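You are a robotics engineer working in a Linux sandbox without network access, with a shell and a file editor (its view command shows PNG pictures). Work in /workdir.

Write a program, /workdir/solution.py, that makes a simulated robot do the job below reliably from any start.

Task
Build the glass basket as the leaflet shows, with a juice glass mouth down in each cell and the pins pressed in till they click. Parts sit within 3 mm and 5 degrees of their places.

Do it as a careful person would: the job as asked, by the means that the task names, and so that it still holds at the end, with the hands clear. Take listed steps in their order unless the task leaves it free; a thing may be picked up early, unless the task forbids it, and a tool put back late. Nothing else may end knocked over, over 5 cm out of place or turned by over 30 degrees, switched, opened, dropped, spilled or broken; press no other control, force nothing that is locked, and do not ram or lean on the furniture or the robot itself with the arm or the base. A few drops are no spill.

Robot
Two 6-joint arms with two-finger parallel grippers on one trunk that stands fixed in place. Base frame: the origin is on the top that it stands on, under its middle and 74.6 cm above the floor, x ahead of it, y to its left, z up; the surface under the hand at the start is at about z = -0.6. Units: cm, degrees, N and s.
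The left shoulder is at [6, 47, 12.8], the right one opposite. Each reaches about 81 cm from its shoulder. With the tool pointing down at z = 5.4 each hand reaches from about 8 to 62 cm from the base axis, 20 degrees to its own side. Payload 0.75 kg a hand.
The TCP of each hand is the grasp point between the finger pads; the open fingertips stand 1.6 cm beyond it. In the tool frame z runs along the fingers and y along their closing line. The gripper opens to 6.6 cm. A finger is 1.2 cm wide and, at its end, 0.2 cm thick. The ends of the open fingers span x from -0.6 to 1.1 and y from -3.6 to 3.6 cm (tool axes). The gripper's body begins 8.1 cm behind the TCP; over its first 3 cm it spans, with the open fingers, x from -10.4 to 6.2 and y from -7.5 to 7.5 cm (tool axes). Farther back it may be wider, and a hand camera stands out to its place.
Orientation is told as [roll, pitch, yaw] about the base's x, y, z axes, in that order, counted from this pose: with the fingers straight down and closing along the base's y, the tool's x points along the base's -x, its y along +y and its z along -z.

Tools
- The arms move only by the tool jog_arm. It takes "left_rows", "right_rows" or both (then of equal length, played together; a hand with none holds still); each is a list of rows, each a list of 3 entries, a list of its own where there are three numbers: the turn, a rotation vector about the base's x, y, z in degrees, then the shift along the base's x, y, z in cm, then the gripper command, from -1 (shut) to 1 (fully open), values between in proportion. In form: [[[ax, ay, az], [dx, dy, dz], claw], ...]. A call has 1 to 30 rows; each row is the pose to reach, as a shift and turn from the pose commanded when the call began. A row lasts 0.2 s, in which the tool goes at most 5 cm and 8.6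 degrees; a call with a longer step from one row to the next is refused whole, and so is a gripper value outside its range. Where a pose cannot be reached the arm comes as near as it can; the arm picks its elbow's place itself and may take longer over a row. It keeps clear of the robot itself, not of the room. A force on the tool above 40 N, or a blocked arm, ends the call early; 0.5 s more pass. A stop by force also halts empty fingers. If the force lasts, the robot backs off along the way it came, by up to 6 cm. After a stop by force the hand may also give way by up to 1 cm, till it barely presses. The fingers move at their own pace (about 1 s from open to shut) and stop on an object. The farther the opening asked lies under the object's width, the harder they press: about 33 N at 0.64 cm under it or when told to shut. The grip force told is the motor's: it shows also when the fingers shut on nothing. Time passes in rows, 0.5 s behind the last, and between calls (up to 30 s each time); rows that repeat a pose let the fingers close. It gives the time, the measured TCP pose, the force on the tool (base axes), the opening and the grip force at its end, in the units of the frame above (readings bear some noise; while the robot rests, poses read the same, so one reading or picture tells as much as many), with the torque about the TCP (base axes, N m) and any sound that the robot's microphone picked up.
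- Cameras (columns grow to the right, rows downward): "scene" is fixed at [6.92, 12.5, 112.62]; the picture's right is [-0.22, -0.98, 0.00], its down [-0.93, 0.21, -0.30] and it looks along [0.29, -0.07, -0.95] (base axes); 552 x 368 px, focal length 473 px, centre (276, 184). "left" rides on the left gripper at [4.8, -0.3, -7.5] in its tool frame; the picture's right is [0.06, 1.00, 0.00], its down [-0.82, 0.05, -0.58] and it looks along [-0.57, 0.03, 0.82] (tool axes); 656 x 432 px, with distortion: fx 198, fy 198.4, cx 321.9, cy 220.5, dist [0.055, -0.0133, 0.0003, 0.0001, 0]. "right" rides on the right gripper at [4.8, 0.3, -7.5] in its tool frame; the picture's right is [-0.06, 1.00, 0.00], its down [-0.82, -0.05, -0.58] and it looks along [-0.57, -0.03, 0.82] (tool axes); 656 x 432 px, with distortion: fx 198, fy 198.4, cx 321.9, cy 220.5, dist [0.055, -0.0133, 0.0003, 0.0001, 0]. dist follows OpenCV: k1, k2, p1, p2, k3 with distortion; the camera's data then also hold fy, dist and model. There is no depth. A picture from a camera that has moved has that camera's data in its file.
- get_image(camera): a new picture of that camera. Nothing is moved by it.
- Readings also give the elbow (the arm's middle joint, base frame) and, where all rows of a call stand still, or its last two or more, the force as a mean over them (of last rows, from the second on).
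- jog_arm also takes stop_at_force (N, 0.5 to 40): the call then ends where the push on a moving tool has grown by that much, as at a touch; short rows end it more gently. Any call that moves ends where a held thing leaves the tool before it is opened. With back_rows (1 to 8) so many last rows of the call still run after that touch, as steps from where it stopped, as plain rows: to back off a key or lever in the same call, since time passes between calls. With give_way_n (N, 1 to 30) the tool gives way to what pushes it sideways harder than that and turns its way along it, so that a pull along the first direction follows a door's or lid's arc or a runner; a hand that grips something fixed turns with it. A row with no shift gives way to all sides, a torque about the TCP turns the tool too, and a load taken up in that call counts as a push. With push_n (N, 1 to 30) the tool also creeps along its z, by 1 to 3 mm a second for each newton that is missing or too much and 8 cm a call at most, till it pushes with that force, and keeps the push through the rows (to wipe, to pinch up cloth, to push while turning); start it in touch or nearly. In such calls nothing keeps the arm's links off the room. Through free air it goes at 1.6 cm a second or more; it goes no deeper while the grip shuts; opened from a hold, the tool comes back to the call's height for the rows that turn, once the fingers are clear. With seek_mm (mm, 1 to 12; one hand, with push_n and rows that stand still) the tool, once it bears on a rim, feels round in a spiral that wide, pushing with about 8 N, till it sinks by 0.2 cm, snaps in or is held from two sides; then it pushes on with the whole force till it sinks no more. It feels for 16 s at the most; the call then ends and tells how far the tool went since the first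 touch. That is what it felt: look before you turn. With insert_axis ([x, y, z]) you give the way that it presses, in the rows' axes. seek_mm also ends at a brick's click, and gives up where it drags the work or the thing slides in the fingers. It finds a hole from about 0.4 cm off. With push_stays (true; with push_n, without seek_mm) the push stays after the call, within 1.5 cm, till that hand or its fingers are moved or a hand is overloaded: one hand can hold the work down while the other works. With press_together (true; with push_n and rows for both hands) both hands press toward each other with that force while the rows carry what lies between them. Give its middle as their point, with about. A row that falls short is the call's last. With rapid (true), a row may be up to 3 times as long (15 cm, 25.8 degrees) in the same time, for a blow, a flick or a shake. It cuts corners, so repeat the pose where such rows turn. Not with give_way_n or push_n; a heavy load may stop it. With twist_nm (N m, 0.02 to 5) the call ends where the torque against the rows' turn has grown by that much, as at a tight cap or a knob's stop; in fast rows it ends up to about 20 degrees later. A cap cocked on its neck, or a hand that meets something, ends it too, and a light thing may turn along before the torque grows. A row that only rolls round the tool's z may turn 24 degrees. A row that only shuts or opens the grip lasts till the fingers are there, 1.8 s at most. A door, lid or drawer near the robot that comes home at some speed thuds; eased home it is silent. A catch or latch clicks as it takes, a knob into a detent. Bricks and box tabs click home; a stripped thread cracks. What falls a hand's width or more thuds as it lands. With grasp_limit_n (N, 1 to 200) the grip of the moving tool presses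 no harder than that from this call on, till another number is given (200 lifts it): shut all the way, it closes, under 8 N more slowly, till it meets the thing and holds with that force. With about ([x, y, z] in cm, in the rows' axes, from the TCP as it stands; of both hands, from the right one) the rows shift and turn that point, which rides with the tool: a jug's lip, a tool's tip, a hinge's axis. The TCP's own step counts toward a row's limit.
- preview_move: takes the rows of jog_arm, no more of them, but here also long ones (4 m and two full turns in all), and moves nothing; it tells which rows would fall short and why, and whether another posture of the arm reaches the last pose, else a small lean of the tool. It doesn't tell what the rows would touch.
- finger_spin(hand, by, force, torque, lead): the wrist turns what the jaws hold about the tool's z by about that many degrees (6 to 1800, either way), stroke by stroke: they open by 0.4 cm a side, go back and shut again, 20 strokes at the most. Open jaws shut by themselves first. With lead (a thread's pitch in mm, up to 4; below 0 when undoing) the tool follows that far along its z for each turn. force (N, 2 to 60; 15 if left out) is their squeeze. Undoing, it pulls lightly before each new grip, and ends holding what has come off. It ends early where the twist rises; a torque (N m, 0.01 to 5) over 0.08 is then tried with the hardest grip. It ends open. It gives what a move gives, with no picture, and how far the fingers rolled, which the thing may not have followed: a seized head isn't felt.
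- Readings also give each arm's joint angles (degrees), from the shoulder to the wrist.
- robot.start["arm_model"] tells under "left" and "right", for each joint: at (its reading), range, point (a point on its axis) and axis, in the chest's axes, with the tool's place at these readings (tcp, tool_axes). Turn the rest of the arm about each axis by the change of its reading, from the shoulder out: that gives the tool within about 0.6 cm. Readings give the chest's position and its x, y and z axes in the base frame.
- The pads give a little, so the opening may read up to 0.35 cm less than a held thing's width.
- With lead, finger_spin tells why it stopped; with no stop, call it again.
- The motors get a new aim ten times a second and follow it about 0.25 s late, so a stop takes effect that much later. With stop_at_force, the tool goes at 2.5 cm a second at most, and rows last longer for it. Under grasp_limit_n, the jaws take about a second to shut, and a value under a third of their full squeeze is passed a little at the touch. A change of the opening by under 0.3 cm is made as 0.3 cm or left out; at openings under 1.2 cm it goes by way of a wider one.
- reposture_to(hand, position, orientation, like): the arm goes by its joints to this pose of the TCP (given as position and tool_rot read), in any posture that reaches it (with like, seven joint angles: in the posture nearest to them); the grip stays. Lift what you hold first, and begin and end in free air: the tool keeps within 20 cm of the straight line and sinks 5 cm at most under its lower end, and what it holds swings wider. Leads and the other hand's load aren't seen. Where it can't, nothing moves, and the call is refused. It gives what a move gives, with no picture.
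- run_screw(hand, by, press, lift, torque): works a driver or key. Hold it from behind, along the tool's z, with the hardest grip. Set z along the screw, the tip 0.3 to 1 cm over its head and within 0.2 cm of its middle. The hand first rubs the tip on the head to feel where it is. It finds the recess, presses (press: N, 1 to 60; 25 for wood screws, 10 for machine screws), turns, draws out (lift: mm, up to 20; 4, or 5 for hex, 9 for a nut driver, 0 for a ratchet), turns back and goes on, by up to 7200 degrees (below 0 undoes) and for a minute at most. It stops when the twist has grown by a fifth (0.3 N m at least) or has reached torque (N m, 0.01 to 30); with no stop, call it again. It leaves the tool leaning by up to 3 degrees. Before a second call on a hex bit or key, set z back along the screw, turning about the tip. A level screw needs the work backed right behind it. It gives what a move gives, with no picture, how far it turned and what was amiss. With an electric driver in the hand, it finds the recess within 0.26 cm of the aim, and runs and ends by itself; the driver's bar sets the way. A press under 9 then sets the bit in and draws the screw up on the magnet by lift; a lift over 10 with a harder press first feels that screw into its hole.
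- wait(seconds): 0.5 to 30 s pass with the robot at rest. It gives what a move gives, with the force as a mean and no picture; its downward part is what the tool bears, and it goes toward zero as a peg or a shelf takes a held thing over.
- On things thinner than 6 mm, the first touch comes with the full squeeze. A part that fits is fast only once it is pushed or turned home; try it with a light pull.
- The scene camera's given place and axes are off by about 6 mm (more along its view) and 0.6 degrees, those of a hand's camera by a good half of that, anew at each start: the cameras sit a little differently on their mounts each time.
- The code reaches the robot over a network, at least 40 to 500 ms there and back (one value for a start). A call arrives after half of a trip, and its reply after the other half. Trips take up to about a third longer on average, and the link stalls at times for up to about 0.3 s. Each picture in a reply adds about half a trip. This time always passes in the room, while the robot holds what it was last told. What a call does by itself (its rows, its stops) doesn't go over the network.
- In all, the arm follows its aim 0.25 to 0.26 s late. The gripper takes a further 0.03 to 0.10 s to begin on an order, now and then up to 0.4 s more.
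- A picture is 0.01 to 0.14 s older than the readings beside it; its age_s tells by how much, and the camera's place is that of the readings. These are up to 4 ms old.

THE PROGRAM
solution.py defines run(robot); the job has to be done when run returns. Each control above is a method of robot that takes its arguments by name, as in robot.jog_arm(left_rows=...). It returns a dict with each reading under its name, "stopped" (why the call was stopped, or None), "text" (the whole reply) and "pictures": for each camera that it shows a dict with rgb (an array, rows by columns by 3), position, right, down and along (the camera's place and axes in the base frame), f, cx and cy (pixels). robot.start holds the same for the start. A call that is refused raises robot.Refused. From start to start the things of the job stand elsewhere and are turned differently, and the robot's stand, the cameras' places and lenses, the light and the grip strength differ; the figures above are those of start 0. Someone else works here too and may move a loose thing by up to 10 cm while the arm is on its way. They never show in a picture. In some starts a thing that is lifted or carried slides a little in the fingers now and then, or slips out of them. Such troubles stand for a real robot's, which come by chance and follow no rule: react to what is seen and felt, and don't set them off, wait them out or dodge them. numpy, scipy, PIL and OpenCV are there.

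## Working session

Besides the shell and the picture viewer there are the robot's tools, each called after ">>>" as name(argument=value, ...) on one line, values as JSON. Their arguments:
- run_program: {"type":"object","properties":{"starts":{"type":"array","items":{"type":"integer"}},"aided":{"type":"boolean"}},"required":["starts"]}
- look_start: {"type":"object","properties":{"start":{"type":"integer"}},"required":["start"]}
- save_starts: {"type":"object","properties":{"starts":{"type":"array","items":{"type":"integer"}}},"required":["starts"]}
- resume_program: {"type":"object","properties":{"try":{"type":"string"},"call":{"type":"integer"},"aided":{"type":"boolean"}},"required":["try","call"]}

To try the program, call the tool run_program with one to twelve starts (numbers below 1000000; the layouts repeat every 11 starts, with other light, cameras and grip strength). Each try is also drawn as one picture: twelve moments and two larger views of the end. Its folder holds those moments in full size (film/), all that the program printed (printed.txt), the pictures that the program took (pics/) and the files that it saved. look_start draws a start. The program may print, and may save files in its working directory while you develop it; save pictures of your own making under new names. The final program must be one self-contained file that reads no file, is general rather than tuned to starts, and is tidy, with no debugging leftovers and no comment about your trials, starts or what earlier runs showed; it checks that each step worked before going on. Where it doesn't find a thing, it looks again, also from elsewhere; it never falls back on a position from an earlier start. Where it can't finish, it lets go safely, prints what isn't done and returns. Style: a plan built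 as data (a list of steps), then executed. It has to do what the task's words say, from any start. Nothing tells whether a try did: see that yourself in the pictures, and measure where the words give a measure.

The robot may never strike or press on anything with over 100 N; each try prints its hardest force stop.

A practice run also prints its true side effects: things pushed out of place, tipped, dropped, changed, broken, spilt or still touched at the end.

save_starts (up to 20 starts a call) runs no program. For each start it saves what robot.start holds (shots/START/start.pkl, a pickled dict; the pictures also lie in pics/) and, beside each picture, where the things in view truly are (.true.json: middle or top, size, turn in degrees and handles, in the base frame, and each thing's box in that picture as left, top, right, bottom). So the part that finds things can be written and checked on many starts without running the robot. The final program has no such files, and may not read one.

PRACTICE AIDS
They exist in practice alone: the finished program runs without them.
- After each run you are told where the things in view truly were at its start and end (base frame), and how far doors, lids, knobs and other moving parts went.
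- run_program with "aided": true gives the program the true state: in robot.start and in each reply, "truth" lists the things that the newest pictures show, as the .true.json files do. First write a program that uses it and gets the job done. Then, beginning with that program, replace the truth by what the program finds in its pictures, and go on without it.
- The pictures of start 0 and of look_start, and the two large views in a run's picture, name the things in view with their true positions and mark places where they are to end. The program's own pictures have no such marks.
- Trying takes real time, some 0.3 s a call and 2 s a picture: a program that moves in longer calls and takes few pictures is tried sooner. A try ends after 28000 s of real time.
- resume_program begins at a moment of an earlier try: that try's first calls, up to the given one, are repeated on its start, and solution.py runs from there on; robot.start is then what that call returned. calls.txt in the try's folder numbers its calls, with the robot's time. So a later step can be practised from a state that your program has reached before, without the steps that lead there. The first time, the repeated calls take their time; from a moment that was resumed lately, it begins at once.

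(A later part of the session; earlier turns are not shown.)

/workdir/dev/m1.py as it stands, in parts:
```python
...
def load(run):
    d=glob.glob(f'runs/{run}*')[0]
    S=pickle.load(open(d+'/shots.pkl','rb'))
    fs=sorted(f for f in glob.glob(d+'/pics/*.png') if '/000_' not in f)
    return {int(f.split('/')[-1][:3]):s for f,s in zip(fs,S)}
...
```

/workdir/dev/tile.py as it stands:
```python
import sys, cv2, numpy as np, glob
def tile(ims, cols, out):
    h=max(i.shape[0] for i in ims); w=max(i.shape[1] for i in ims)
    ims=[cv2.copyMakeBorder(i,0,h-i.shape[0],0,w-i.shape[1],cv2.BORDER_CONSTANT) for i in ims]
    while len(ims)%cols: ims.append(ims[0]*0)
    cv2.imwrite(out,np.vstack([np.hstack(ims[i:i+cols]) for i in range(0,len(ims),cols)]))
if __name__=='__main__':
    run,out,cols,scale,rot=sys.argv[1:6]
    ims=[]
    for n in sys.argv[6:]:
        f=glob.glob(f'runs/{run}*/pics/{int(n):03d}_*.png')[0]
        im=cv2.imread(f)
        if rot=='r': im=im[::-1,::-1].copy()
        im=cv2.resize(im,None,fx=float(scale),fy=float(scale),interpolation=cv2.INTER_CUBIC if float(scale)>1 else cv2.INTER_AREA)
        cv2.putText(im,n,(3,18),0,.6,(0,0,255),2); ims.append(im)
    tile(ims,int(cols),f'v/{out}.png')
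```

```bash
cd /workdir && cat src/a_math.py src/b_shape.py src/d_arm.py
```

```text
import math

import cv2
import numpy as np
from scipy.optimize import least_squares
from scipy.spatial.transform import Rotation


# ---------------------------------------------------------------- geometry

EX, EY, EZ = np.eye(3)
FINGERS_DOWN = np.diag([-1.0, 1.0, -1.0])


def rot(vector):
    return cv2.Rodrigues(np.radians(vector))[0]


def rotvec(matrix):
    return np.degrees(Rotation.from_matrix(matrix[:3, :3]).as_rotvec())


def pose(place=(0, 0, 0), axes=np.eye(3)):
    result = np.eye(4)
    result[:3, :3], result[:3, 3] = axes[:3, :3], place
    return result


def flat(x, y, z, yaw=0.0):
    return pose((x, y, z), rot(yaw * EZ))


def inv(frame):
    return pose(-frame[:3, 3] @ frame[:3, :3], frame[:3, :3].T)


def apply(frame, points):
    return np.asarray(points, float) @ frame[:3, :3].T + frame[:3, 3]


def norm(vectors):
    return np.linalg.norm(vectors, axis=-1)


def unit(vectors):
    vectors = np.asarray(vectors, float)
    return vectors / np.maximum(norm(vectors), 1e-9)[..., None]


def bearing(vector):
    return math.degrees(math.atan2(vector[1], vector[0]))


def wrap(angle, period=360.0):
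    return (angle + period / 2) % period - period / 2


def lean(frame):
    """The angle between a frame's z and the z that it is given in."""
    return math.degrees(math.acos(np.clip(frame[2, 2], -1, 1)))


def gap_to(goal, frame):
    """The shift and the turn (six numbers) that take frame to goal."""
    return np.r_[goal[:3, 3] - frame[:3, 3], rotvec(goal[:3, :3] @ frame[:3, :3].T)]


def moved(frame, step, about=None):
    """The frame after a shift and a turn about its origin or another point."""
    about = frame[:3, 3] if about is None else about
    turn = rot(step[3:])
    return pose(about + step[:3] - turn @ about, turn) @ frame


def raised(frame, height):
    return pose(height * EZ) @ frame


def aim(heading, tilt, roll=0.0):
    """Tool axes with the fingers tilted from straight down toward a heading."""
    return rot(heading * EZ) @ rot(-tilt * EY) @ rot(roll * EZ) @ FINGERS_DOWN


# ---------------------------------------------------------------- shapes

CORNERS = ((1, 1), (-1, 1), (-1, -1), (1, -1))


def spokes(count):
    angles = np.arange(count) * 2 * math.pi / count
    return np.c_[np.cos(angles), np.sin(angles), np.zeros(count)]


class Shape:
    """A solid, as points on its edges (with both faces' normals) and blocks that hide."""

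    def __init__(self, colour="grey"):
        self.colour = colour
        self.points, self.face_a, self.face_b = np.zeros((3, 0, 3))
        self.kinds, self.colours = np.zeros((2, 0), "U8")
        self.blocks = np.zeros((0, 4, 4))

    def add(self, other, frame=np.eye(4), edges=True):
        """Take in another shape, or only what it hides."""
        self.blocks = np.vstack([self.blocks, other.blocks @ inv(frame)])
        if edges:
            self._append(apply(frame, other.points), other.face_a @ frame[:3, :3].T,
                         other.face_b @ frame[:3, :3].T, other.kinds, other.colours)
        return self

    def _append(self, points, face_a, face_b, kinds, colours):
        self.points = np.vstack([self.points, points])
        self.face_a = np.vstack([self.face_a, face_a])
        self.face_b = np.vstack([self.face_b, face_b])
        self.kinds = np.concatenate([self.kinds, kinds])
        self.colours = np.concatenate([self.colours, colours])

    def edge(self, start, end, face_a, face_b, kind="edge", spacing=0.5):
        count = max(1, round(norm(np.subtract(end, start)) / spacing))
        share = (np.arange(count)[:, None] + 0.5) / count
        self._append(start + share * np.subtract(end, start), [unit(face_a)] * count,
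                     [unit(face_b)] * count, [kind] * count, [self.colour] * count)

    def outline(self, corners, normal, kind="edge", spacing=0.5, hole=False):
        """The edges round a flat face, or round a hole in it."""
        corners = np.array(corners, float)
        following = np.roll(corners, -1, axis=0)
        sense = np.sign(np.cross(corners, following).sum(0) @ normal) * (-1 if hole else 1)
        for start, end in zip(corners, following):
            self.edge(start, end, normal, sense * np.cross(end - start, normal), kind, spacing)

    def panel(self, middle, half_u, half_v, normal, kind="edge", spacing=0.5, hole=False):
        self.outline([middle + a * half_u + b * half_v for a, b in CORNERS], normal, kind, spacing, hole)

    def circle(self, middle, radius, normal, kind="edge", count=16, hole=False):
        for out in spokes(count):
            point = middle + radius * out
            self.edge(point, point, normal, -out if hole else out, kind)

    def mantle(self, foot, foot_radius, height, top_radius, count=24, spacing=0.5):
        """A round upright face: only its lines on the silhouette ever show."""
        slope = (foot_radius - top_radius) / height * EZ
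        half = rot(180 / count * EZ)
        for out in spokes(count):
            self.edge(foot + foot_radius * out, foot + top_radius * out + height * EZ,
                      half @ out + slope, half.T @ out + slope, "mantle", spacing)

    def block(self, corner, opposite):
        """Stored as the map onto the cube from -1 to 1, a little undersize."""
        middle, half = np.add(corner, opposite) / 2, np.abs(np.subtract(corner, opposite)) / 2 - 0.02
        self.blocks = np.vstack([self.blocks, [pose(-middle / half, np.diag(1 / half))]])

    def round_block(self, foot, radius, height):
        for half in np.array([[0.92, 0.38, 0], [0.7, 0.7, 0], [0.38, 0.92, 0]]) * radius:
            self.block(foot - half, foot + half + height * EZ)

    def box(self, corner, opposite, spacing=0.5):
        """A block with the edges of its top and its upright edges."""
        middle, half = np.add(corner, opposite) / 2, np.abs(np.subtract(corner, opposite)) / 2
        self.block(corner, opposite)
        self.panel(middle + half * EZ, half * EX, half * EY, EZ, spacing=spacing)
        for a, b in CORNERS:
            self.edge(middle + half * (a, b, -1), middle + half * (a, b, 1), a * EX, b * EY, spacing=spacing)

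    def plate(self, outline, thickness, kind="edge", spacing=0.5, hole=False):
        """Both faces of a plate that stands across x, from its (y, z) outline."""
        for side in (1, -1):
            self.outline([(side * thickness / 2, y, z) for y, z in outline], side * EX, kind, spacing, hole)


# ---------------------------------------------------------------- arms

UPPER_ARM, FOREARM, HAND, ELBOW_BEND = 30.59, 30.0, 20.0, 11.3
JOINT_PLAY = np.array([0.2, 0.65, 0.55, 0.2, 0.25, 0.15])
FULL_GAP = 6.6
PAD_MIDDLE = pose(0.35 * EX)


def forward(shoulder, joints):
    waist = rot(joints[0] * EZ)
    upper = waist @ rot((joints[1] + ELBOW_BEND) * EY)
    fore = waist @ rot((joints[1] + joints[2]) * EY)
    tool = fore @ rot(joints[3] * EZ) @ rot(joints[4] * EY) @ rot(joints[5] * EZ)
    return pose(shoulder + UPPER_ARM * upper[:, 2] + FOREARM * fore[:, 2] + HAND * tool[:, 2], tool)


def inverse(shoulder, tool):
    wrist = apply(tool, -HAND * EZ) - shoulder
    span = np.clip(norm(wrist), 5, UPPER_ARM + FOREARM - 0.005)
    rise = math.degrees(math.atan2(norm(wrist[:2]), wrist[2]))
    upper, fore = (rise + sign * math.degrees(math.acos((a * a + span * span - b * b) / (2 * a * span)))
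                   for sign, a, b in ((-1, UPPER_ARM, FOREARM), (1, FOREARM, UPPER_ARM)))
    rest = (rot(bearing(wrist) * EZ) @ rot(fore * EY)).T @ tool[:3, :3]
    return np.array([bearing(wrist), upper - ELBOW_BEND, fore - upper + ELBOW_BEND,
                     bearing(rest[:, 2]), lean(rest), bearing(rest[2] * (-1, 1, 0))])
```

```bash
cd /workdir && cat dev/vis0.py dev/off.py dev/e4.py
```

```text
def colour_score(rgb, colour):
    r, g, b = np.moveaxis(rgb, -1, 0)
    level = (r + g + b) / 3 + 40
    return {"blue": b - (r + g) / 2, "yellow": np.minimum(r, 1.3 * g) - b, "green": g - (r + b) / 2,
            "red": r - (g + b) / 2, "orange": r - b, "white": rgb.min(-1), "glass": 3 * ((g + b) / 2 - r)}[colour] / 130 + 0 * level

class View:
    def __init__(self, picture, camera):
        self.camera = camera; self.maps = {}
        self.focal = np.array([picture["f"], picture["fy"]])
        self.centre = np.array([picture["cx"], picture["cy"]]) - 0.5
        self.dist = np.array(picture["dist"], float)
        self.rgb = cv2.GaussianBlur(picture["rgb"].astype(np.float32), (0, 0), 0.6)
        self.grey = np.sqrt(self.rgb.mean(2) / 40)
        dark = (self.rgb.max(2) < 62).astype(np.uint8); dark[:165] = 0
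        dark = cv2.morphologyEx(dark, cv2.MORPH_OPEN, np.ones((5, 5)))
        self.clear = 1 - cv2.dilate(dark, np.ones((9, 9))).astype(np.float32)
        self.clear[225:, :60] = 0; self.clear[225:, -60:] = 0

    def pixels(self, points):
        """Pixels of points that are given in the camera's frame."""
        x, y = np.moveaxis(points[..., :2] / np.maximum(points[..., 2:], 0.4 * norm(points)[..., None]), -1, 0)
        k1, k2, p1, p2 = self.dist[:4]
        r2 = x * x + y * y
        scale = 1 + r2 * (k1 + k2 * r2) + 2 * (p1 * y + p2 * x)
        return np.stack([x * scale + p2 * r2, y * scale + p1 * r2], -1) * self.focal + self.centre

def sample(image, pixels):
    grid = pixels.astype(np.float32).reshape(len(pixels), -1, 2)
    return cv2.remap(image, grid, None, cv2.INTER_LINEAR).reshape(pixels.shape[:-1] + image.shape[2:])

def hidden(points, eye, blocks):
    if not len(blocks) or not len(points): return np.zeros(len(points), bool)
    start = blocks[:, :3, :3] @ eye + blocks[:, :3, 3]
    rays = ((points - eye) @ blocks[:, :3, :3].reshape(-1, 3).T).reshape(len(points), -1, 3) + 1e-9
    middle, half = -start / rays, 1 / np.abs(rays)
    enter, leave = (middle - half).max(2), (middle + half).min(2)
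    return ((enter < leave) & (enter < 1) & (enter > 0)).any(1)

def visible(view, shape, T, others=()):
    """T object in camera frame."""
    eye = inv(T)[:3, 3]
    back = unit(eye - shape.points)
    ca, cb = (shape.face_a * back).sum(1), (shape.face_b * back).sum(1)
    outline = (ca > 0) != (cb > 0)
    ok = (outline | ((ca > 0) & (shape.kinds != "mantle")))
    X = apply(T, shape.points)
    ok &= X[:, 2] > 0.41 * norm(X)
    i = np.flatnonzero(ok)
    if len(i): i = i[sample(view.clear, view.pixels(X[i])) > 0.99]
    i = i[~hidden(shape.points[i], eye, shape.blocks)]
    for s, U in others:
        Ui = inv(U)
        i = i[~hidden(apply(Ui, X[i]), Ui[:3, 3], s.blocks)]
    a, b = shape.face_a[i], shape.face_b[i]
    swap = b[:, 2] > a[:, 2]
    a, b = np.where(swap[:, None], b, a), np.where(swap[:, None], a, b)
    along = unit(np.cross(a, b))
    # toward the outside of the silhouette, or from face a to face b
    out = np.where(outline[i, None], a + b, b - a)
    px = view.pixels(X[i])
    tangent = unit(view.pixels(X[i] + 0.01 * along @ T[:3, :3].T) - px)
    normal = tangent[:, ::-1] * (1, -1)
    normal *= np.sign(((view.pixels(X[i] + 0.01 * out @ T[:3, :3].T) - px) * normal).sum(1))[:, None]
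    lit = (a[:, 2] > 0.6) & (np.where(swap, cb[i], ca[i]) > 0)
    return i, px, normal, outline[i], lit

def measure(view, shape, T, reach, others=()):
    i, px, normal, outline, lit = visible(view, shape, T, others)
    if not len(i): return i, px, normal, np.zeros(0)
    t = np.arange(-reach - 1.5, reach + 1.6, 0.5)
    line = px[:, None] + t[:, None] * normal[:, None]
    side = normal[:, None, ::-1] * (0.8, -0.8)
    def fall(image):
        p = sample(image, line + side) + sample(image, line - side)
        return (p[:, :-4] - p[:, 4:]) / 2
    g = fall(view.grey)
    wrong = np.where(lit, np.where(outline, 0.3, 0), 1)[:, None]
    g = np.maximum(g, -wrong * g)
    for col in set(shape.colours[i]) - {"grey"}:
        if col not in view.maps: view.maps[col] = colour_score(view.rgb, col)
        c = fall(view.maps[col]); m = shape.colours[i] == col
        g[m] = (np.maximum(c, 0) * outline[:, None] + g * lit[:, None] * np.where(outline, .5, 1)[:, None])[m]
    g = g * (sample(view.clear, line[:, 2:-2]) > 0.5)
    t = t[2:-2]
    peak = (g[:, 1:-1] >= g[:, :-2]) & (g[:, 1:-1] > g[:, 2:])
    merit = peak * np.minimum(g[:, 1:-1], 0.25) * np.exp(-0.5 * (t[1:-1] / (0.6 * reach)) ** 2)
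    k = merit.argmax(1) + 1; n = np.arange(len(i))
    l, m, r = g[n, k - 1], g[n, k], g[n, k + 1]
    offset = t[k] + 0.25 * (r - l) / np.maximum(2 * m - l - r, 1e-6)
    weight = np.clip((m - 0.03) / 0.15, 0, 1) * (merit.max(1) > 0)
    offset[weight == 0] = 0
    return i, px + offset[:, None] * normal, normal, weight

def fit(view, shape, T, sigma=(1, 1, 1, 3, 3, 3), reaches=(8, 6, 4, 3, 2, 2), others=(), about=None):
    T0 = T; about = np.array([0, 0, 9.]) if about is None else about
    x = np.zeros(6); sigma = np.array(sigma, float)
    for reach in reaches:
        i, found, normal, weight = measure(view, shape, T, reach, others)
        if len(i) < 5: return T, 0, 0
        for _ in range(3):
            X = apply(T, shape.points[i]); px = view.pixels(X)
            miss = ((found - px) * normal).sum(1)
            pull = np.stack([((view.pixels(X + 0.01 * e) - px) * normal).sum(1) * 100 for e in np.eye(3)], 1)
            J = np.c_[pull, np.radians(np.cross(X - about - x[:3], pull))]
            w = weight / (1 + (miss / (0.25 * reach)) ** 2) / (0.5 * reach) ** 2
            x += np.linalg.solve(J.T @ (J * w[:, None]) + np.diag(sigma ** -2), J.T @ (w * miss) - x / sigma ** 2)
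            T = moved(T0, x, about)
    good = np.minimum(1, weight * 2) * np.exp(-0.5 * (miss / 0.7) ** 2)
    return T, good.mean(), len(i)
import sys,pickle,glob; sys.path.insert(0,'dev')
for f in ('src/a_math.py','src/b_shape.py','dev/vis0.py'): exec(open(f).read())
from m1 import load,camT
from rect import rect
from tile import tile
np.set_printoptions(suppress=True,linewidth=200,precision=3)
def toolT(s): h=s['hand']; return pose(s['read'][h+'_position'],Rotation.from_euler('xyz',s['read'][h+'_tool_rot'],degrees=True).as_matrix()@FINGERS_DOWN)
def cam0(s):
    m=np.array(dict(left=[-0.56,0.08,-0.36,-0.32,-1.71,3.94],right=[0.26,0.07,1.64,0.03,0.71,-1.22])[s['hand']]); T=toolT(s)
    return T@pose(axes=rot(m[3:]))@inv(T)@camT(s['pic'])@pose(m[:3])
def draw(view,items,scale=1,reach=2):
    im=cv2.resize((255*(view.rgb[:,:,::-1]/255)**.8).astype(np.uint8),None,fx=scale,fy=scale,interpolation=cv2.INTER_CUBIC)
    for n,(sh,T) in enumerate(items):
        o=items[:n]+items[n+1:]
        i,f,nn,w=measure(view,sh,T,reach,o); px=view.pixels(apply(T,sh.points[i]))
        for p,q,ww in zip(px,f,w):
            a=((p+.5)*scale).astype(int); im[a[1]-(scale>1):a[1]+1,a[0]-(scale>1):a[0]+1]=(0,255,255) if ww>.2 and norm(p-q)<.8 else (255,0,255)
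    return im[::-1,::-1].copy()
def joint(make,P,views,Ts,free,iters=(3,2,2,1.5),others=None):
    """fit shape numbers and one pose per view"""
    ks=list(Ts)
    for reach in iters:
        sh=make(**P); dP=[]
        for n in free:
            q=make(**{**P,n:P[n]+1e-5}).points
            dP.append((q-sh.points)/1e-5 if len(q)==len(sh.points) else (sh.points-make(**{**P,n:P[n]-1e-5}).points)/1e-5)
        N=len(free)+6*len(ks); H=np.eye(N)*.1; H[:len(free),:len(free)]*=100; g=np.zeros(N); tot=[]
        for j,k in enumerate(ks):
            v=views[k];T=Ts[k]; i,found,normal,weight=measure(v,sh,T,reach,others(k) if others else ())
            X=apply(T,sh.points[i]); px=v.pixels(X); miss=((found-px)*normal).sum(1)
            pull=np.stack([((v.pixels(X+.01*e)-px)*normal).sum(1)*100 for e in np.eye(3)],1)
            J=np.zeros((len(i),N)); J[:,len(free)+6*j:][:,:6]=np.c_[pull,np.radians(np.cross(X,pull))]
            for m,d in enumerate(dP): J[:,m]=((d[i]@T[:3,:3].T)*pull).sum(1)
            w=weight/(1+(miss/(.25*reach))**2); H+=J.T@(J*w[:,None]); g+=J.T@(w*miss); tot.append(np.abs(miss[weight>.3]))
        x=np.linalg.solve(H,g)*1.3
        for m,n in enumerate(free): P[n]=float(P[n]+x[m])
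        for j,k in enumerate(ks): Ts[k]=moved(Ts[k],x[len(free)+6*j:][:6],np.zeros(3))
    print('median miss',np.median(np.concatenate(tot)).round(3),{k:round(v,3) for k,v in P.items()})
def rayof(pic,T,x,y):
    """T object in camera; x,y in the rotated picture (pixel-corner coordinates)"""
    K=np.array([[pic['f'],0,pic['cx']],[0,pic['fy'],pic['cy']],[0,0,1]])
    xy=cv2.undistortPointsIter(np.array([[[656-x,432-y]]],float),K,np.array(pic['dist'],float),None,None,(3,50,1e-6))[0,0]; C=inv(T)
    return C[:3,3],unit(C[:3,:3]@np.r_[xy,1])
def tri(S,Ts,*obs):
    A=np.zeros((3,3));b=np.zeros(3); R=[rayof(S[k]['pic'],Ts[k],x,y) for k,x,y in obs]
    for o,d in R: M=np.eye(3)-np.outer(d,d); A+=M; b+=M@o
    p=np.linalg.solve(A,b); return p.round(2),round(float(max(norm(np.cross(p-o,d)) for o,d in R)),2)
def onplane(S,Ts,k,x,y,ax,val):
    o,d=rayof(S[k]['pic'],Ts[k],x,y); return (o+d*(val-o[ax])/d[ax]).round(2)
import pickle
np.set_printoptions(suppress=True, linewidth=200, precision=2)
SHOTS=[]
class Arm:
    def __init__(s, robot, side):
        s.robot, s.side = robot, side; s.sh = np.array([6, 47 if side == 'left' else -47, 12.8]); s.slack = np.zeros(6); s.take(robot.start)
    def take(s, r):
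        s.r = r; s.read = pose(r[s.side + '_position'], Rotation.from_euler('xyz', r[s.side + '_tool_rot'], degrees=True).as_matrix() @ FINGERS_DOWN); s.q = inverse(s.sh, s.read)
    def go(s, goal, n=1, hold=1, gain=1.0):
        q1 = inverse(s.sh, goal); d = q1 - s.q
        share = np.clip(np.abs(d) / 0.12, 0, 1) ** 2
        slack = s.slack + share * (gain * JOINT_PLAY * np.sign(d) - s.slack)
        C = forward(s.sh, s.q + s.slack)
        while True:
            P = [C] + [forward(s.sh, s.q + slack + d * math.sin(math.pi / 2 * i / n)) for i in range(1, n + 1)]
            if all(norm(g[:3]) < 4.6 and norm(g[3:]) < 8.2 for g in map(gap_to, P, P[1:])): break
            n += 1
        P = P[1:] + P[-1:] * hold; q0 = s.q
        while P:
            part, P = P[:30], P[30:]
            s.take(s.robot.jog_arm(**{s.side + '_rows': [[g[3:].tolist(), g[:3].tolist(), 1] for g in (gap_to(A, C) for A in part)]})); C = part[-1]
        s.slack = np.clip(q1 + slack - s.q, -JOINT_PLAY, JOINT_PLAY)
        s.slack = np.where(np.abs(s.q - q0) > 0.2, JOINT_PLAY * np.sign(s.q - q0), s.slack)
        return gap_to(goal, s.read), q1 - s.q
    def shot(s):
        p = s.robot.get_image(camera=s.side)['pictures'][s.side]
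        SHOTS.append(dict(hand=s.side, pic=p, read={k: v for k, v in s.r.items() if k != 'pictures'}))
def run(robot):
    L, R = Arm(robot, 'left'), Arm(robot, 'right'); rng = np.random.default_rng(0)
    for a, p, A in ((R, (36, -30, 28), aim(30, -10, 0)), (L, (33, 5, 21), aim(-58, 10, 58)), (L, (50, 6, 18), aim(-45, 20, 45)), (L, (33, 4, 20), aim(-58, 8, -30)), (L, (36, 30, 28), aim(-30, -10, 0)), (L, (32, 32, 24), aim(-30, -5, -60)),
                    (R, (52, -18, 18), aim(33, 15, -20)), (R, (31, -4, 20), aim(60, 12, 0)), (R, (34, -24, 26), aim(40, 0, 70))):
        a.go(pose(p, A), hold=2); a.shot()
    pickle.dump(SHOTS, open('shots.pkl', 'wb'))
    for a, A in ((L, pose([34, 12, 18], aim(-60, 30))), (R, pose([40, -22, 18], aim(40, 25)))):
        a.go(A)
        for n, hold in ((1, 0), (4, 2)):
            E = []
            for i in range(5):
                G = moved(A, rng.normal(size=6) * [1, 1, 1, 2, 2, 2])
                E.append([np.r_[a.go(G, n, hold)] for k in range(3)])
            E = np.sqrt((np.array(E) ** 2).mean(0)); print(a.side, n, *[(e[:3]) for e in E], E[0, 6:], E[2, 6:])
```

```bash
cd /workdir && cat dev/m3.py dev/m5.py dev/m6.py dev/m7.py; cat dev/tile.py dev/rect.py; sed -n 1,25p dev/m1.py
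```

```text
from off import *
S=load('005'); S.update({k+200:v for k,v in load('004').items()})
def basket(ix,iy,wall,floor,px,py,pr,hr,pitchx,pitchy,hole,sx,sy,sw,z1,z2,z3,z4):
    s=Shape()
    s.panel(0*EZ,ix*EX,iy*EY,EZ,'rim',.4,True)
    for out,along,d,l,sp in ((EX,EY,ix,iy,sy),(-EX,EY,ix,iy,sy),(EY,EX,iy,ix,sx),(-EY,EX,iy,ix,sx)):
        s.edge(out*(d+wall)-along*(l-.3),out*(d+wall)+along*(l-.3),EZ,out,'rim',.4)
        s.block(out*d-along*(l+wall)-7*EZ,out*(d+wall)+along*(l+wall))
        for k in np.arange(10)-4.5:
            for a,b in ((z1,z2),(z3,z4)):
                for n,dd in ((out,d+wall),(-out,d)): s.panel(out*dd+along*k*sp+(a+b)/2*EZ,along*sw/2,(a-b)/2*EZ,n,'slot',.8,True)
    for a,b in CORNERS:
        c=np.array([a*px,b*py,0]); s.circle(c,pr,EZ,'post',24); s.circle(c,hr,EZ,'post',12,True); s.round_block(c-7*EZ,pr,7)
    for i in np.arange(14)-6.5:
        for j in np.arange(16)-7.5: s.panel(np.array([i*pitchx,j*pitchy,floor]),hole/2*EX,hole/2*EY,EZ,'grid',1,True)
    return s
if __name__=='__main__':
    P=dict(ix=9.8,iy=11.3,wall=.5,floor=-6.4,px=10.6,py=12.1,pr=1.1,hr=.37,pitchx=1.3,pitchy=1.3,hole=.8,sx=1.815,sy=2.075,sw=.5,z1=-1.15,z2=-2.7,z3=-3.3,z4=-5.4)
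    B=flat(32.5,.14,6.01,-4.86); sh=basket(**P); X,T0=pickle.load(open('dev/ba0.pkl','rb'))
    views={};Ts={}; rng=np.random.default_rng(0)
    for k in (15,20,23,26,30,33,35,37,40,42,45,47,50,55,85,87,249,252,254,259,261,263,266,268):
        v=views[k]=View(S[k]['pic'],None); T=inv(T0.get(k,cam0(S[k])))@B
        best=fit(v,sh,T)
        for n in range(25):
            if best[1]>.6: break
            r=fit(v,sh,moved(T,rng.normal(size=6)*[.4,.4,.4,1,1,1],np.array([0,0,9.])) if n%2 else best[0]@pose([*rng.integers(-1,2,2)*1.3,0]))
            if r[1]>best[1]: best=r
        Ts[k]=best[0]; print(k,n,round(best[1],2),best[2],end='; ')
    joint(basket,P,views,Ts,[n for n in P if n!='py'],(3,3,2,2,2,2,1.5,1.5))
    print({k:round(float(fit(views[k],basket(**P),Ts[k],reaches=(2,))[1]),2) for k in Ts})
    pickle.dump((P,Ts),open('dev/ba1.pkl','wb'))
    tile([draw(views[k],[(basket(**P),Ts[k])],2)[300:] for k in (37,266)],1,'v/a.png')
from off import *
S=load('005'); S.update({k+200:v for k,v in load('004').items()})
def divider(col,L,H,t,ch,g,cell,hp,hw,hh,sw,mw,md,up):
    s=Shape(col); o=[(L-ch,0),(L,ch),(L,H-ch),(L-ch,H)]
    for c in (g,-g): o+=[(c+mw,H),(c+sw,H-md),(c+sw,H/2),(c-sw,H/2),(c-sw,H-md),(c-mw,H)]
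    o+=[(-L+ch,H),(-L,H-ch),(-L,ch),(-L+ch,0)]
    s.plate([(y,z if up else H-z) for y,z in o],t)
    for c in (-cell,0,cell):
        for k in (-hp,0,hp): s.plate([(c+k+a*hw,H/2+b*hh) for a,b in CORNERS],t,'slot',.9,True)
    s.block((-t/2,-L,ch if not up else 0),(t/2,L,H-ch if up else H)); s.block((-t/2,-L+ch,0),(t/2,L-ch,H)); return s
def rack(cb,cyy,gb,gy,Lb,Ly,H,t,ch,hp,hw,hh,sw,mw,md,pitch,pz,px0,px1,py0,py1,qx,qy,qp,hr,ht,hb,sr,bz,bh,tx,ty,tw,th,tt,cy,cw,cz,cx0,cx1):
    s=Shape('white')
    s.panel(np.array([(px0+px1)/2,(py0+py1)/2,pz]),(px1-px0)/2*EX,(py1-py0)/2*EY,EZ,spacing=1)
    b=divider('blue',Lb,H,t,ch,gb,cb,hp,hw,hh,sw,mw,md,1); y=divider('yellow',Ly,H,t,ch,gy,cyy,hp,hw,hh,sw,mw,md,0)
    for n,d in enumerate((b,b,y,y)):
        s.add(d,pose([n*pitch,0,pz]))
        for a,c in CORNERS: s.box((n*pitch+a*cx0,c*cy-cw,pz),(n*pitch+a*cx1,c*cy+cw,cz))
    p=Shape('red'); p.circle(ht*EZ,hr-.08,EZ); p.circle(hb*EZ,hr-.08,-EZ); p.mantle((hb+.15)*EZ,hr,ht-hb-.3,hr,spacing=.3); p.mantle(bz*EZ,sr,hb-bz,sr,spacing=.3); p.round_block(hb*EZ,hr-.08,ht-hb)
    for a,c in CORNERS: s.add(p,pose([qx+a*qp,qy+c*qp,0]))
    s.colour='grey'; s.box((qx-bh,qy-bh,pz),(qx+bh,qy+bh,bz))
    g=Shape('orange'); g.plate([(tw-.3,0),(tw,.3),(tw,th-.3),(tw-.3,th),(.3-tw,th),(-tw,th-.3),(-tw,.3),(.3-tw,0)],tt,spacing=.3); g.block((-tt/2,-tw,0),(tt/2,tw,th)); g.block((-.7,-1.5,0),(.7,1.5,1.5)); s.add(g,pose([tx,ty,pz]))
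    return s
def frame(ix,iy,wall,px,py,pr,hr,H,sx,sy,sw,z1,z2,tx,ty,tw,tz0,tz1,td):
    s=Shape('green')
    s.panel(0*EZ,ix*EX,iy*EY,EZ,'rim',.4,True); s.panel(-H*EZ,ix*EX,iy*EY,-EZ,'rim',.4,True)
    for out,along,d,l,sp,tp in ((EX,EY,ix,iy,sy,ty),(-EX,EY,ix,iy,sy,ty),(EY,EX,iy,ix,sx,tx),(-EY,EX,iy,ix,sx,tx)):
        for z,n in ((0,EZ),(-H,-EZ)): s.edge(out*(d+wall)-along*(l-.3)+z*EZ,out*(d+wall)+along*(l-.3)+z*EZ,n,out,'rim',.4)
        s.block(out*d-along*(l+wall)-H*EZ,out*(d+wall)+along*(l+wall))
        for k in np.arange(10)-4.5:
            for n,dd in ((out,d+wall),(-out,d)): s.panel(out*dd+along*k*sp+(z1+z2)/2*EZ,along*sw/2,(z1-z2)/2*EZ,n,'slot',.8,True)
        for k in (-tp,tp):
            s.box(out*(d+wall)+along*(k-tw)+tz0*EZ,out*(d+wall+td)+along*(k+tw)+tz1*EZ); s.panel(out*(d+wall+td*.75)+along*k+tz1*EZ,out*td/4,along*tw,-EZ)
    for a,b in CORNERS:
        c=np.array([a*px,b*py,0]); s.circle(c,pr,EZ,'post',24); s.circle(c-H*EZ,pr,-EZ,'post',24); s.mantle(c-H*EZ,pr,H,pr); s.circle(c,hr,EZ,'post',12,True); s.round_block(c-H*EZ,pr,H)
    return s
def many(sh,K,ks,TB,need=.55):
    views={};Ts={}; rng=np.random.default_rng(0); B=flat(32.5,.14,6.01,-4.86)
    for k in ks:
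        v=views[k]=View(S[k]['pic'],None); T=TB.get(k,inv(cam0(S[k]))@B)@K
        best=fit(v,sh,T,reaches=(4,3,2,2))
        for n in range(0 if k in TB else 8):
            r=fit(v,sh,moved(T,rng.normal(size=6)*[.3,.3,.3,1,1,1],np.array([0,0,9.])),reaches=(16,12,8,6,4,3,2,2))
            if r[1]>best[1]: best=r
        Ts[k]=best[0]
    return views,Ts
if __name__=='__main__':
    _,TB=pickle.load(open('dev/ba1.pkl','rb'))
    P=dict(cb=7.5,cyy=6.5,gb=3.83,gy=3.33,Lb=11.2,Ly=9.7,H=5.8,t=.4,ch=.5,hp=1.45,hw=.28,hh=1.4,sw=.28,mw=.6,md=.6,pitch=3,pz=.5,px0=-1.6,px1=10.6,py0=-29,py1=12.1,qx=4.5,qy=-17.2,qp=2.5,hr=1.05,ht=7.4,hb=6,sr=.3,bz=3.7,bh=4,tx=3.6,ty=-25.6,tw=2.2,th=5.4,tt=.55,cy=6,cw=.8,cz=3.3,cx0=.3,cx1=.7)
    K=flat(17.3,1.3,-7,5)@pose([0,.2,0])
    views,Ts=many(rack(**P),K,(20,23,37,40,50,52,55,57,59,63,73,75,78,80,82,249,254,256,259,261),TB)
    joint(rack,P,views,Ts,[n for n in P if n not in('pz','Lb','Ly','pitch','qp')],(8,6,6,5,4,4,3,3,2)); joint(rack,P,views,Ts,[n for n in P if n not in('pz','Lb')],(2,2,1.5))
    sh=rack(**P); print({k:round(float(fit(views[k],sh,Ts[k],reaches=(2,))[1]),2) for k in Ts})
    for k in (20,37,50,55,254,261): print(k,gap_to(inv(TB[k])@Ts[k],np.eye(4)))
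    pickle.dump((P,Ts),open('dev/ba2.pkl','wb'))
    ims=[draw(views[k],[(sh,Ts[k])],2)[380:800,:900] for k in (73,)]
    P=dict(ix=9.8,iy=11.3,wall=.5,px=10.6,py=12.1,pr=1.1,hr=.37,H=4,sx=1.815,sy=2.075,sw=.5,z1=-1.2,z2=-3,tx=6.6,ty=6.6,tw=.9,tz0=-3.1,tz1=-4.9,td=.45)
    views,Ts=many(frame(**P),flat(.92,18.33,-2,10.16)@pose([0,12.1,0]),(8,10,13,15,18,23,26,30,37,40,95),TB)
    joint(frame,P,views,Ts,[n for n in P if n not in('py',)],(6,5,4,3,3,2,2,1.5))
    sh=frame(**P); print({k:round(float(fit(views[k],sh,Ts[k],reaches=(2,))[1]),2) for k in Ts})
    for k in (15,30): print(k,gap_to(inv(TB[k])@Ts[k],np.eye(4)))
    pickle.dump((P,Ts),open('dev/ba3.pkl','wb'))
    ims+=[draw(views[13],[(sh,Ts[13])],2)[440:860,100:1100]]
    tile(ims,2,'v/a.png')
from off import *
S=load('005')
_cs=colour_score
def colour_score(rgb,c): return -np.log(rgb.max(2)+8)/2 if c=='dark' else _cs(rgb,c)
import off; off.colour_score=colour_score
def fingers(gap,a,b,s1,s2,s3,t):
    s=Shape('dark')
    for k in (1,-1):
        y=k*gap/2
        s.edge((a,y,1.6),(-b,y,1.6),-k*EY,EZ,spacing=.12)
        s.edge((-b,y,1.6),(-b-s1*4,y,1.6-4),-k*EY,(-1,0,s1),spacing=.15)
        d=np.array([s2,k*s3,-1.]); p=np.array([a,y+k*t,1.6]); 
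        s.edge(p+.3*d,p+3*d,(1,0,s2),(0,k,s3),spacing=.12)
    return s
data=[]
for grp in ((93,97),(95,100)): data.append([(S[k]['pic'],toolT(S[k]),S[k]['read'][S[k]['hand']+'_finger_gap']) for k in grp])
for i in range(1,11):
    d=pickle.load(open(f'shots/{i}/start.pkl','rb'))
    for h in ('right','left'): data.append([(d['pictures'][h],toolT(dict(hand=h,read=d)),d[h+'_finger_gap'])])
V=[[View(p,None) for p,_,_ in g] for g in data]
for g in V:
    for v in g: v.clear[:]=1
M0=[inv(camT(g[0][0]))@g[0][1] for g in data]; print(inv(M0[0]),inv(M0[1])[:3,3])
names=['a','b','s1','s2','s3','t']; x=np.r_[.85,.35,.15,.15,.35,.12,np.zeros(6*len(data))]
def TT(x,j): return moved(M0[j],x[6+6*j:12+6*j],np.zeros(3))
for j,g in enumerate(data):
    best=max((fit(V[j][0],fingers(g[0][2],*x[:6]),pose([0,0,z])@M0[j],(.5,.5,.5,.1,.1,.1),(16,12,8,5,3,3),about=np.zeros(3)) for z in (-1.5,-.7,0,.7,1.5)),key=lambda r:r[1])
    x[6+6*j:9+6*j]=best[0][:3,3]-M0[j][:3,3]
for reach in (8,5,3,2,2):
    ms=[[measure(v,fingers(gap,*x[:6]),TT(x,j),reach) for v,(_,_,gap) in zip(V[j],g)] for j,g in enumerate(data)]
    def f(x):
        r=[(x[6:].reshape(-1,6)/[.3,.3,.8,.3,.3,.3]).ravel()*.5]; F={}
        for j,g in enumerate(data):
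            for v,(_,_,gap),(i,fd,n,w) in zip(V[j],g,ms[j]):
                if gap not in F: F[gap]=fingers(gap,*x[:6]).points
                r.append(((fd-v.pixels(apply(TT(x,j),F[gap][np.minimum(i,len(F[gap])-1)])))*n).sum(1)*w)
        return np.concatenate(r)
    r=f(x); J=np.stack([(f(x+1e-4*e)-r)/1e-4 for e in np.eye(len(x))],1); dx=0*x
    for _ in range(5):
        w=1/(1+((r+J@dx)/(reach/4))**2); w[:6*len(data)]=1; dx=-np.linalg.solve(J.T@(J*w[:,None]),J.T@(w*r))
    x=x+dx; print(dict(zip(names,x[:6].round(3).tolist())),np.median(np.abs(r)))
D=x[6:].reshape(-1,6); print(D[:8].round(2),D.mean(0),D.std(0))
pickle.dump(dict(right=TT(x,0),left=TT(x,1)),open('dev/mount0.pkl','wb'))
from off import *
from base0 import ik,fk,SH
S=load('005'); S.update({k+200:v for k,v in load('004').items()})
M=pickle.load(open('dev/mount0.pkl','rb'))
obs=[]
for o,(f,bad) in enumerate((('ba1',(30,45,268,26)),('ba2',(23,37,40,63,249)),('ba3',(26,23,37,40)))):
    for k,T in pickle.load(open(f'dev/{f}.pkl','rb'))[1].items():
        if k not in bad: obs.append((k,o,inv(T)@M[S[k]['hand']]))
obs.sort(key=lambda o:(S[o[0]]['hand'],o[0]))
def model(h,T,c,kind):
    if kind=='tool': return pose(c[6:9])@T@pose(c[:3],rot(c[3:6]))
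    q=ik(h,T)[1]; w=T[:3,3]-20*T[:3,2]-SH[h]
    fore=np.sin(np.radians(q[1]+q[2])); reach=np.hypot(w[0],w[1])/50
    F=rot(q[0]*EZ)@rot((q[1]+q[2])*EY); a4=F[:,2]; a5=(F@rot(q[3]*EZ))[:,1]; m=np.cross(T[:3,2],-EZ)
    return pose(c[10:13])@fk(h,q+c[:6]+np.array([0,c[6]*reach,c[7]*fore,c[8]*(m@a4),c[9]*(m@a5),0])*(kind!='joint'))@pose(c[13:16]*(kind=='all'),rot(np.r_[c[16:18],0]*(kind=='all')))
for kind in ('tool','joint','sag','all'):
    def res(x):
        O=[flat(x[0],x[1],x[9]+7,x[2]),flat(x[3],x[4],x[9]+.33,x[5]),flat(x[6],x[7],x[9]+5,x[8])]; C=dict(left=x[10:28],right=x[28:])
        return np.array([gap_to(O[o]@T,model(S[k]['hand'],toolT(S[k]),C[S[k]['hand']],kind)) for k,o,T in obs])
    r=least_squares(lambda x:np.r_[(res(x)/[.1,.1,.1,.3,.3,.3]).ravel(),x[10:]/np.tile([3]*10+[.1]*3+[1]*3+[3]*2,2)],np.r_[32.5,0,-5,49.5,0,0,33,30,5,-.6,np.zeros(36)])
    print(kind,res(r.x).std(0),r.x[:10].round(2),'\n',r.x[10:].reshape(2,-1).round(2))
for (k,o,T),e in zip(obs,res(r.x)): print(k,o,e.round(1),end=' | ')
import sys, cv2, numpy as np, glob
def tile(ims, cols, out):
    h=max(i.shape[0] for i in ims); w=max(i.shape[1] for i in ims)
    ims=[cv2.copyMakeBorder(i,0,h-i.shape[0],0,w-i.shape[1],cv2.BORDER_CONSTANT) for i in ims]
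    while len(ims)%cols: ims.append(ims[0]*0)
    cv2.imwrite(out,np.vstack([np.hstack(ims[i:i+cols]) for i in range(0,len(ims),cols)]))
if __name__=='__main__':
    run,out,cols,scale,rot=sys.argv[1:6]
    ims=[]
    for n in sys.argv[6:]:
        f=glob.glob(f'runs/{run}*/pics/{int(n):03d}_*.png')[0]
        im=cv2.imread(f)
        if rot=='r': im=im[::-1,::-1].copy()
        im=cv2.resize(im,None,fx=float(scale),fy=float(scale),interpolation=cv2.INTER_CUBIC if float(scale)>1 else cv2.INTER_AREA)
        cv2.putText(im,n,(3,18),0,.6,(0,0,255),2); ims.append(im)
    tile(ims,int(cols),f'v/{out}.png')
from m1 import *
from tile import tile
def rect(pic,T,O,U,V,ur,vr,s,g=.8):
    """T camera pose in the object frame; plane O+u U+v V, v up"""
    u,v=np.meshgrid(np.arange(ur[0],ur[1],1/s),np.arange(vr[1],vr[0],-1/s))
    X=np.array(O)+u.reshape(-1,1)*np.array(U)+v.reshape(-1,1)*np.array(V)
    Y=(X-T[:3,3])@T[:3,:3]; bad=(Y[:,2]<.4*np.linalg.norm(Y,axis=1))
    p=proj(pic,T,X); p[bad]=-9; p=p.reshape(*u.shape,2).astype(np.float32)
    c=cv2.remap(pic['rgb'][:,:,::-1],p[...,0],p[...,1],cv2.INTER_CUBIC); c=(255*(c/255.)**g).astype(np.uint8)
    for x in range(int(np.ceil(ur[0])),int(ur[1])+1):
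        a=int(round((x-ur[0])*s)); cv2.putText(c,str(x),(a+2,12),0,.35,(0,0,255))
        for y in range(int(np.ceil(vr[0])),int(vr[1])+1):
            b=int(round((vr[1]-y)*s)); cv2.circle(c,(a,b),1,(0,0,255),-1); cv2.putText(c,str(y),(2,b),0,.35,(0,0,255))
    return c
import sys,pickle,glob; sys.path.insert(0,'dev')
from base0 import *
from scipy.optimize import least_squares
def load(run):
    d=glob.glob(f'runs/{run}*')[0]
    S=pickle.load(open(d+'/shots.pkl','rb'))
    fs=sorted(f for f in glob.glob(d+'/pics/*.png') if '/000_' not in f)
    return {int(f.split('/')[-1][:3]):s for f,s in zip(fs,S)}
def camT(p): return pose(Rot.from_matrix(np.array([p['right'],p['down'],p['along']]).T).as_matrix(),p['position'])
def proj(p,T,X):
    Y=(np.atleast_2d(X)-T[:3,3])@T[:3,:3]; x=Y[:,:2]/Y[:,2:]; r=(x*x).sum(1,keepdims=True); k=p['dist']
    return x*(1+k[0]*r+k[1]*r*r)*[p['f'],p['fy']]+[p['cx'],p['cy']]
if __name__=='__main__':
    S=load('005'); S.update({k+200:v for k,v in load('004').items()})
    obs={10:dict(fBR=(1647,176),fFR=(1781,285),fBL=(1488,314),bBL=(1696,143),bFL=(1828,268),pFL=(1744,31),pBL=(1758,19)),
    13:dict(fFL=(107,803),fFR=(601,740),fBL=(237,577),fBR=(424,574)),
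    15:dict(fBR=(845,693),fFR=(1178,712),bBL=(912,606)),
    20:dict(bBR=(323,1077),bFR=(500,1164),pBL=(254,1037),pFL=(278,1044),pBR=(273,1023),pFR=(297,1031)),
    37:dict(fBR=(756,216),bBR=(1256,245)),40:dict(fBR=(1513,255),bBL=(1641,265)),
    42:dict(bFL=(122,657),bFR=(579,682),bBL=(247,498),fFR=(95,651)),47:dict(bFR=(1632,565),bBR=(1407,551)),
    249:dict(bBR=(204,265),pBL=(247,168),pBR=(279,167),pFR=(275,195)),
    252:dict(bFR=(827,283),bBR=(963,177),bBL=(884,122),pBL=(1021,131),pBR=(1047,141),pFL=(1006,147),pFR=(1031,158)),
    254:dict(bBR=(1465,390),bBL=(1370,241),pBL=(1624,240),pBR=(1666,256),pFL=(1593,275),pFR=(1640,299)),
    256:dict(pBL=(302,686),pBR=(369,711),pFL=(247,750),pFR=(331,801)),
    259:dict(bBR=(836,703),pBL=(1008,678),pBR=(1030,713),pFL=(950,688),pFR=(950,728)),
```

View /workdir/start0/pics/000_scene.png

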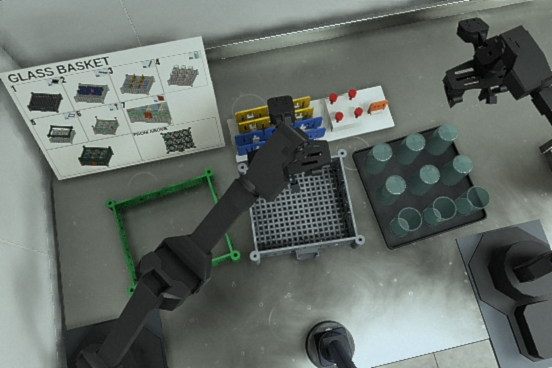

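```bash
cd /workdir && ls runs/007_start1 runs/007_start1/pics; for i in 0 1 2 3; do cat runs/007_start$i/printed.txt; done
```

```text
runs/007_start1:
calls.txt
film
film.png
pics
printed.txt
shots.pkl
solution.py

runs/007_start1/pics:
000_left.json
000_left.png
000_right.json
000_right.png
000_scene.json
000_scene.png
002_right.json
002_right.png
004_left.json
004_left.png
007_left.json
007_left.png
009_left.json
009_left.png
012_left.json
012_left.png
014_left.json
014_left.png
017_right.json
017_right.png
019_right.json
019_right.png
022_right.json
022_right.png
left 1 [0.19 0.18 0.15] [0.14 0.17 0.13] [0.12 0.13 0.27] [0.34 0.17 0.17 0.53 0.25 0.67] [0.21 0.11 0.39 0.28 0.27 0.41]
left 4 [0.1  0.1  0.14] [0.12 0.09 0.17] [0.14 0.07 0.23] [0.18 0.08 0.26 0.27 0.21 0.3 ] [0.16 0.11 0.5  0.27 0.43 0.23]
right 1 [0.21 0.14 0.16] [0.12 0.15 0.06] [0.08 0.12 0.07] [0.31 0.18 0.5  0.19 0.46 0.19] [0.22 0.07 0.15 0.38 0.23 0.24]
right 4 [0.08 0.04 0.12] [0.05 0.07 0.16] [0.06 0.07 0.2 ] [0.16 0.15 0.28 0.31 0.39 0.28] [0.13 0.11 0.26 0.17 0.3  0.11]
left 1 [0.2  0.15 0.15] [0.14 0.11 0.14] [0.08 0.05 0.04] [0.37 0.12 0.28 0.68 0.2  0.73] [0.1  0.11 0.2  0.39 0.19 0.48]
left 4 [0.09 0.06 0.11] [0.1 0.1 0.1] [0.1  0.09 0.13] [0.16 0.2  0.19 0.38 0.23 0.68] [0.17 0.15 0.37 0.18 0.39 0.35]
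right 1 [0.15 0.15 0.08] [0.16 0.11 0.08] [0.08 0.14 0.07] [0.39 0.09 0.16 0.55 0.21 0.57] [0.24 0.17 0.24 0.17 0.27 0.4 ]
right 4 [0.11 0.13 0.19] [0.13 0.08 0.17] [0.04 0.05 0.14] [0.3  0.19 0.26 0.33 0.24 0.4 ] [0.14 0.13 0.27 0.22 0.37 0.45]
left 1 [0.24 0.19 0.09] [0.15 0.21 0.14] [0.12 0.08 0.17] [0.38 0.17 0.29 0.3  0.25 0.42] [0.16 0.1  0.25 0.4  0.31 0.45]
left 4 [0.06 0.11 0.18] [0.16 0.12 0.26] [0.14 0.19 0.36] [0.18 0.14 0.24 0.5  0.17 0.63] [0.14 0.1  0.56 0.34 0.27 0.37]
right 1 [0.15 0.16 0.14] [0.15 0.14 0.08] [0.07 0.13 0.13] [0.28 0.17 0.38 0.24 0.37 0.4 ] [0.23 0.25 0.43 0.26 0.49 0.35]
right 4 [0.1  0.09 0.12] [0.05 0.08 0.1 ] [0.08 0.08 0.12] [0.23 0.19 0.25 0.24 0.31 0.21] [0.14 0.16 0.22 0.22 0.29 0.33]
left 1 [0.12 0.2  0.16] [0.13 0.15 0.08] [0.09 0.06 0.09] [0.35 0.11 0.26 0.29 0.41 0.48] [0.09 0.07 0.11 0.33 0.27 0.19]
left 4 [0.08 0.15 0.17] [0.11 0.16 0.24] [0.09 0.1  0.09] [0.12 0.12 0.32 0.4  0.23 0.46] [0.2  0.09 0.23 0.44 0.24 0.49]
right 1 [0.18 0.14 0.2 ] [0.13 0.18 0.18] [0.06 0.13 0.23] [0.35 0.05 0.32 0.3  0.35 0.6 ] [0.16 0.12 0.3  0.18 0.19 0.27]
right 4 [0.17 0.06 0.23] [0.15 0.12 0.28] [0.17 0.07 0.35] [0.19 0.18 0.31 0.33 0.26 0.38] [0.09 0.16 0.47 0.25 0.21 0.25]
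```

```bash
cd /workdir && cat > dev/s7.py <<'E'
import pickle,sys,cv2,numpy as np
sys.path.insert(0,'dev')
from tile import tile
def shots(i): return pickle.load(open(f'runs/007_start{i}/shots.pkl','rb'))
if __name__=='__main__':
    pairs=[tuple(map(int,a.split(':'))) for a in sys.argv[3:]]
    sc=float(sys.argv[2])
    tile([cv2.resize(shots(i)[k]['pic']['rgb'][::-1,::-1,::-1].copy(),None,fx=sc,fy=sc,interpolation=cv2.INTER_CUBIC if sc>1 else cv2.INTER_AREA) for i,k in pairs],int(sys.argv[1]),'v/a.png')
E
rm -f v/a.png; python3 dev/s7.py 3 1 1:0 1:1 1:2 1:3 1:4 1:5 1:6 1:7 1:8
```

```text
(no output)
```

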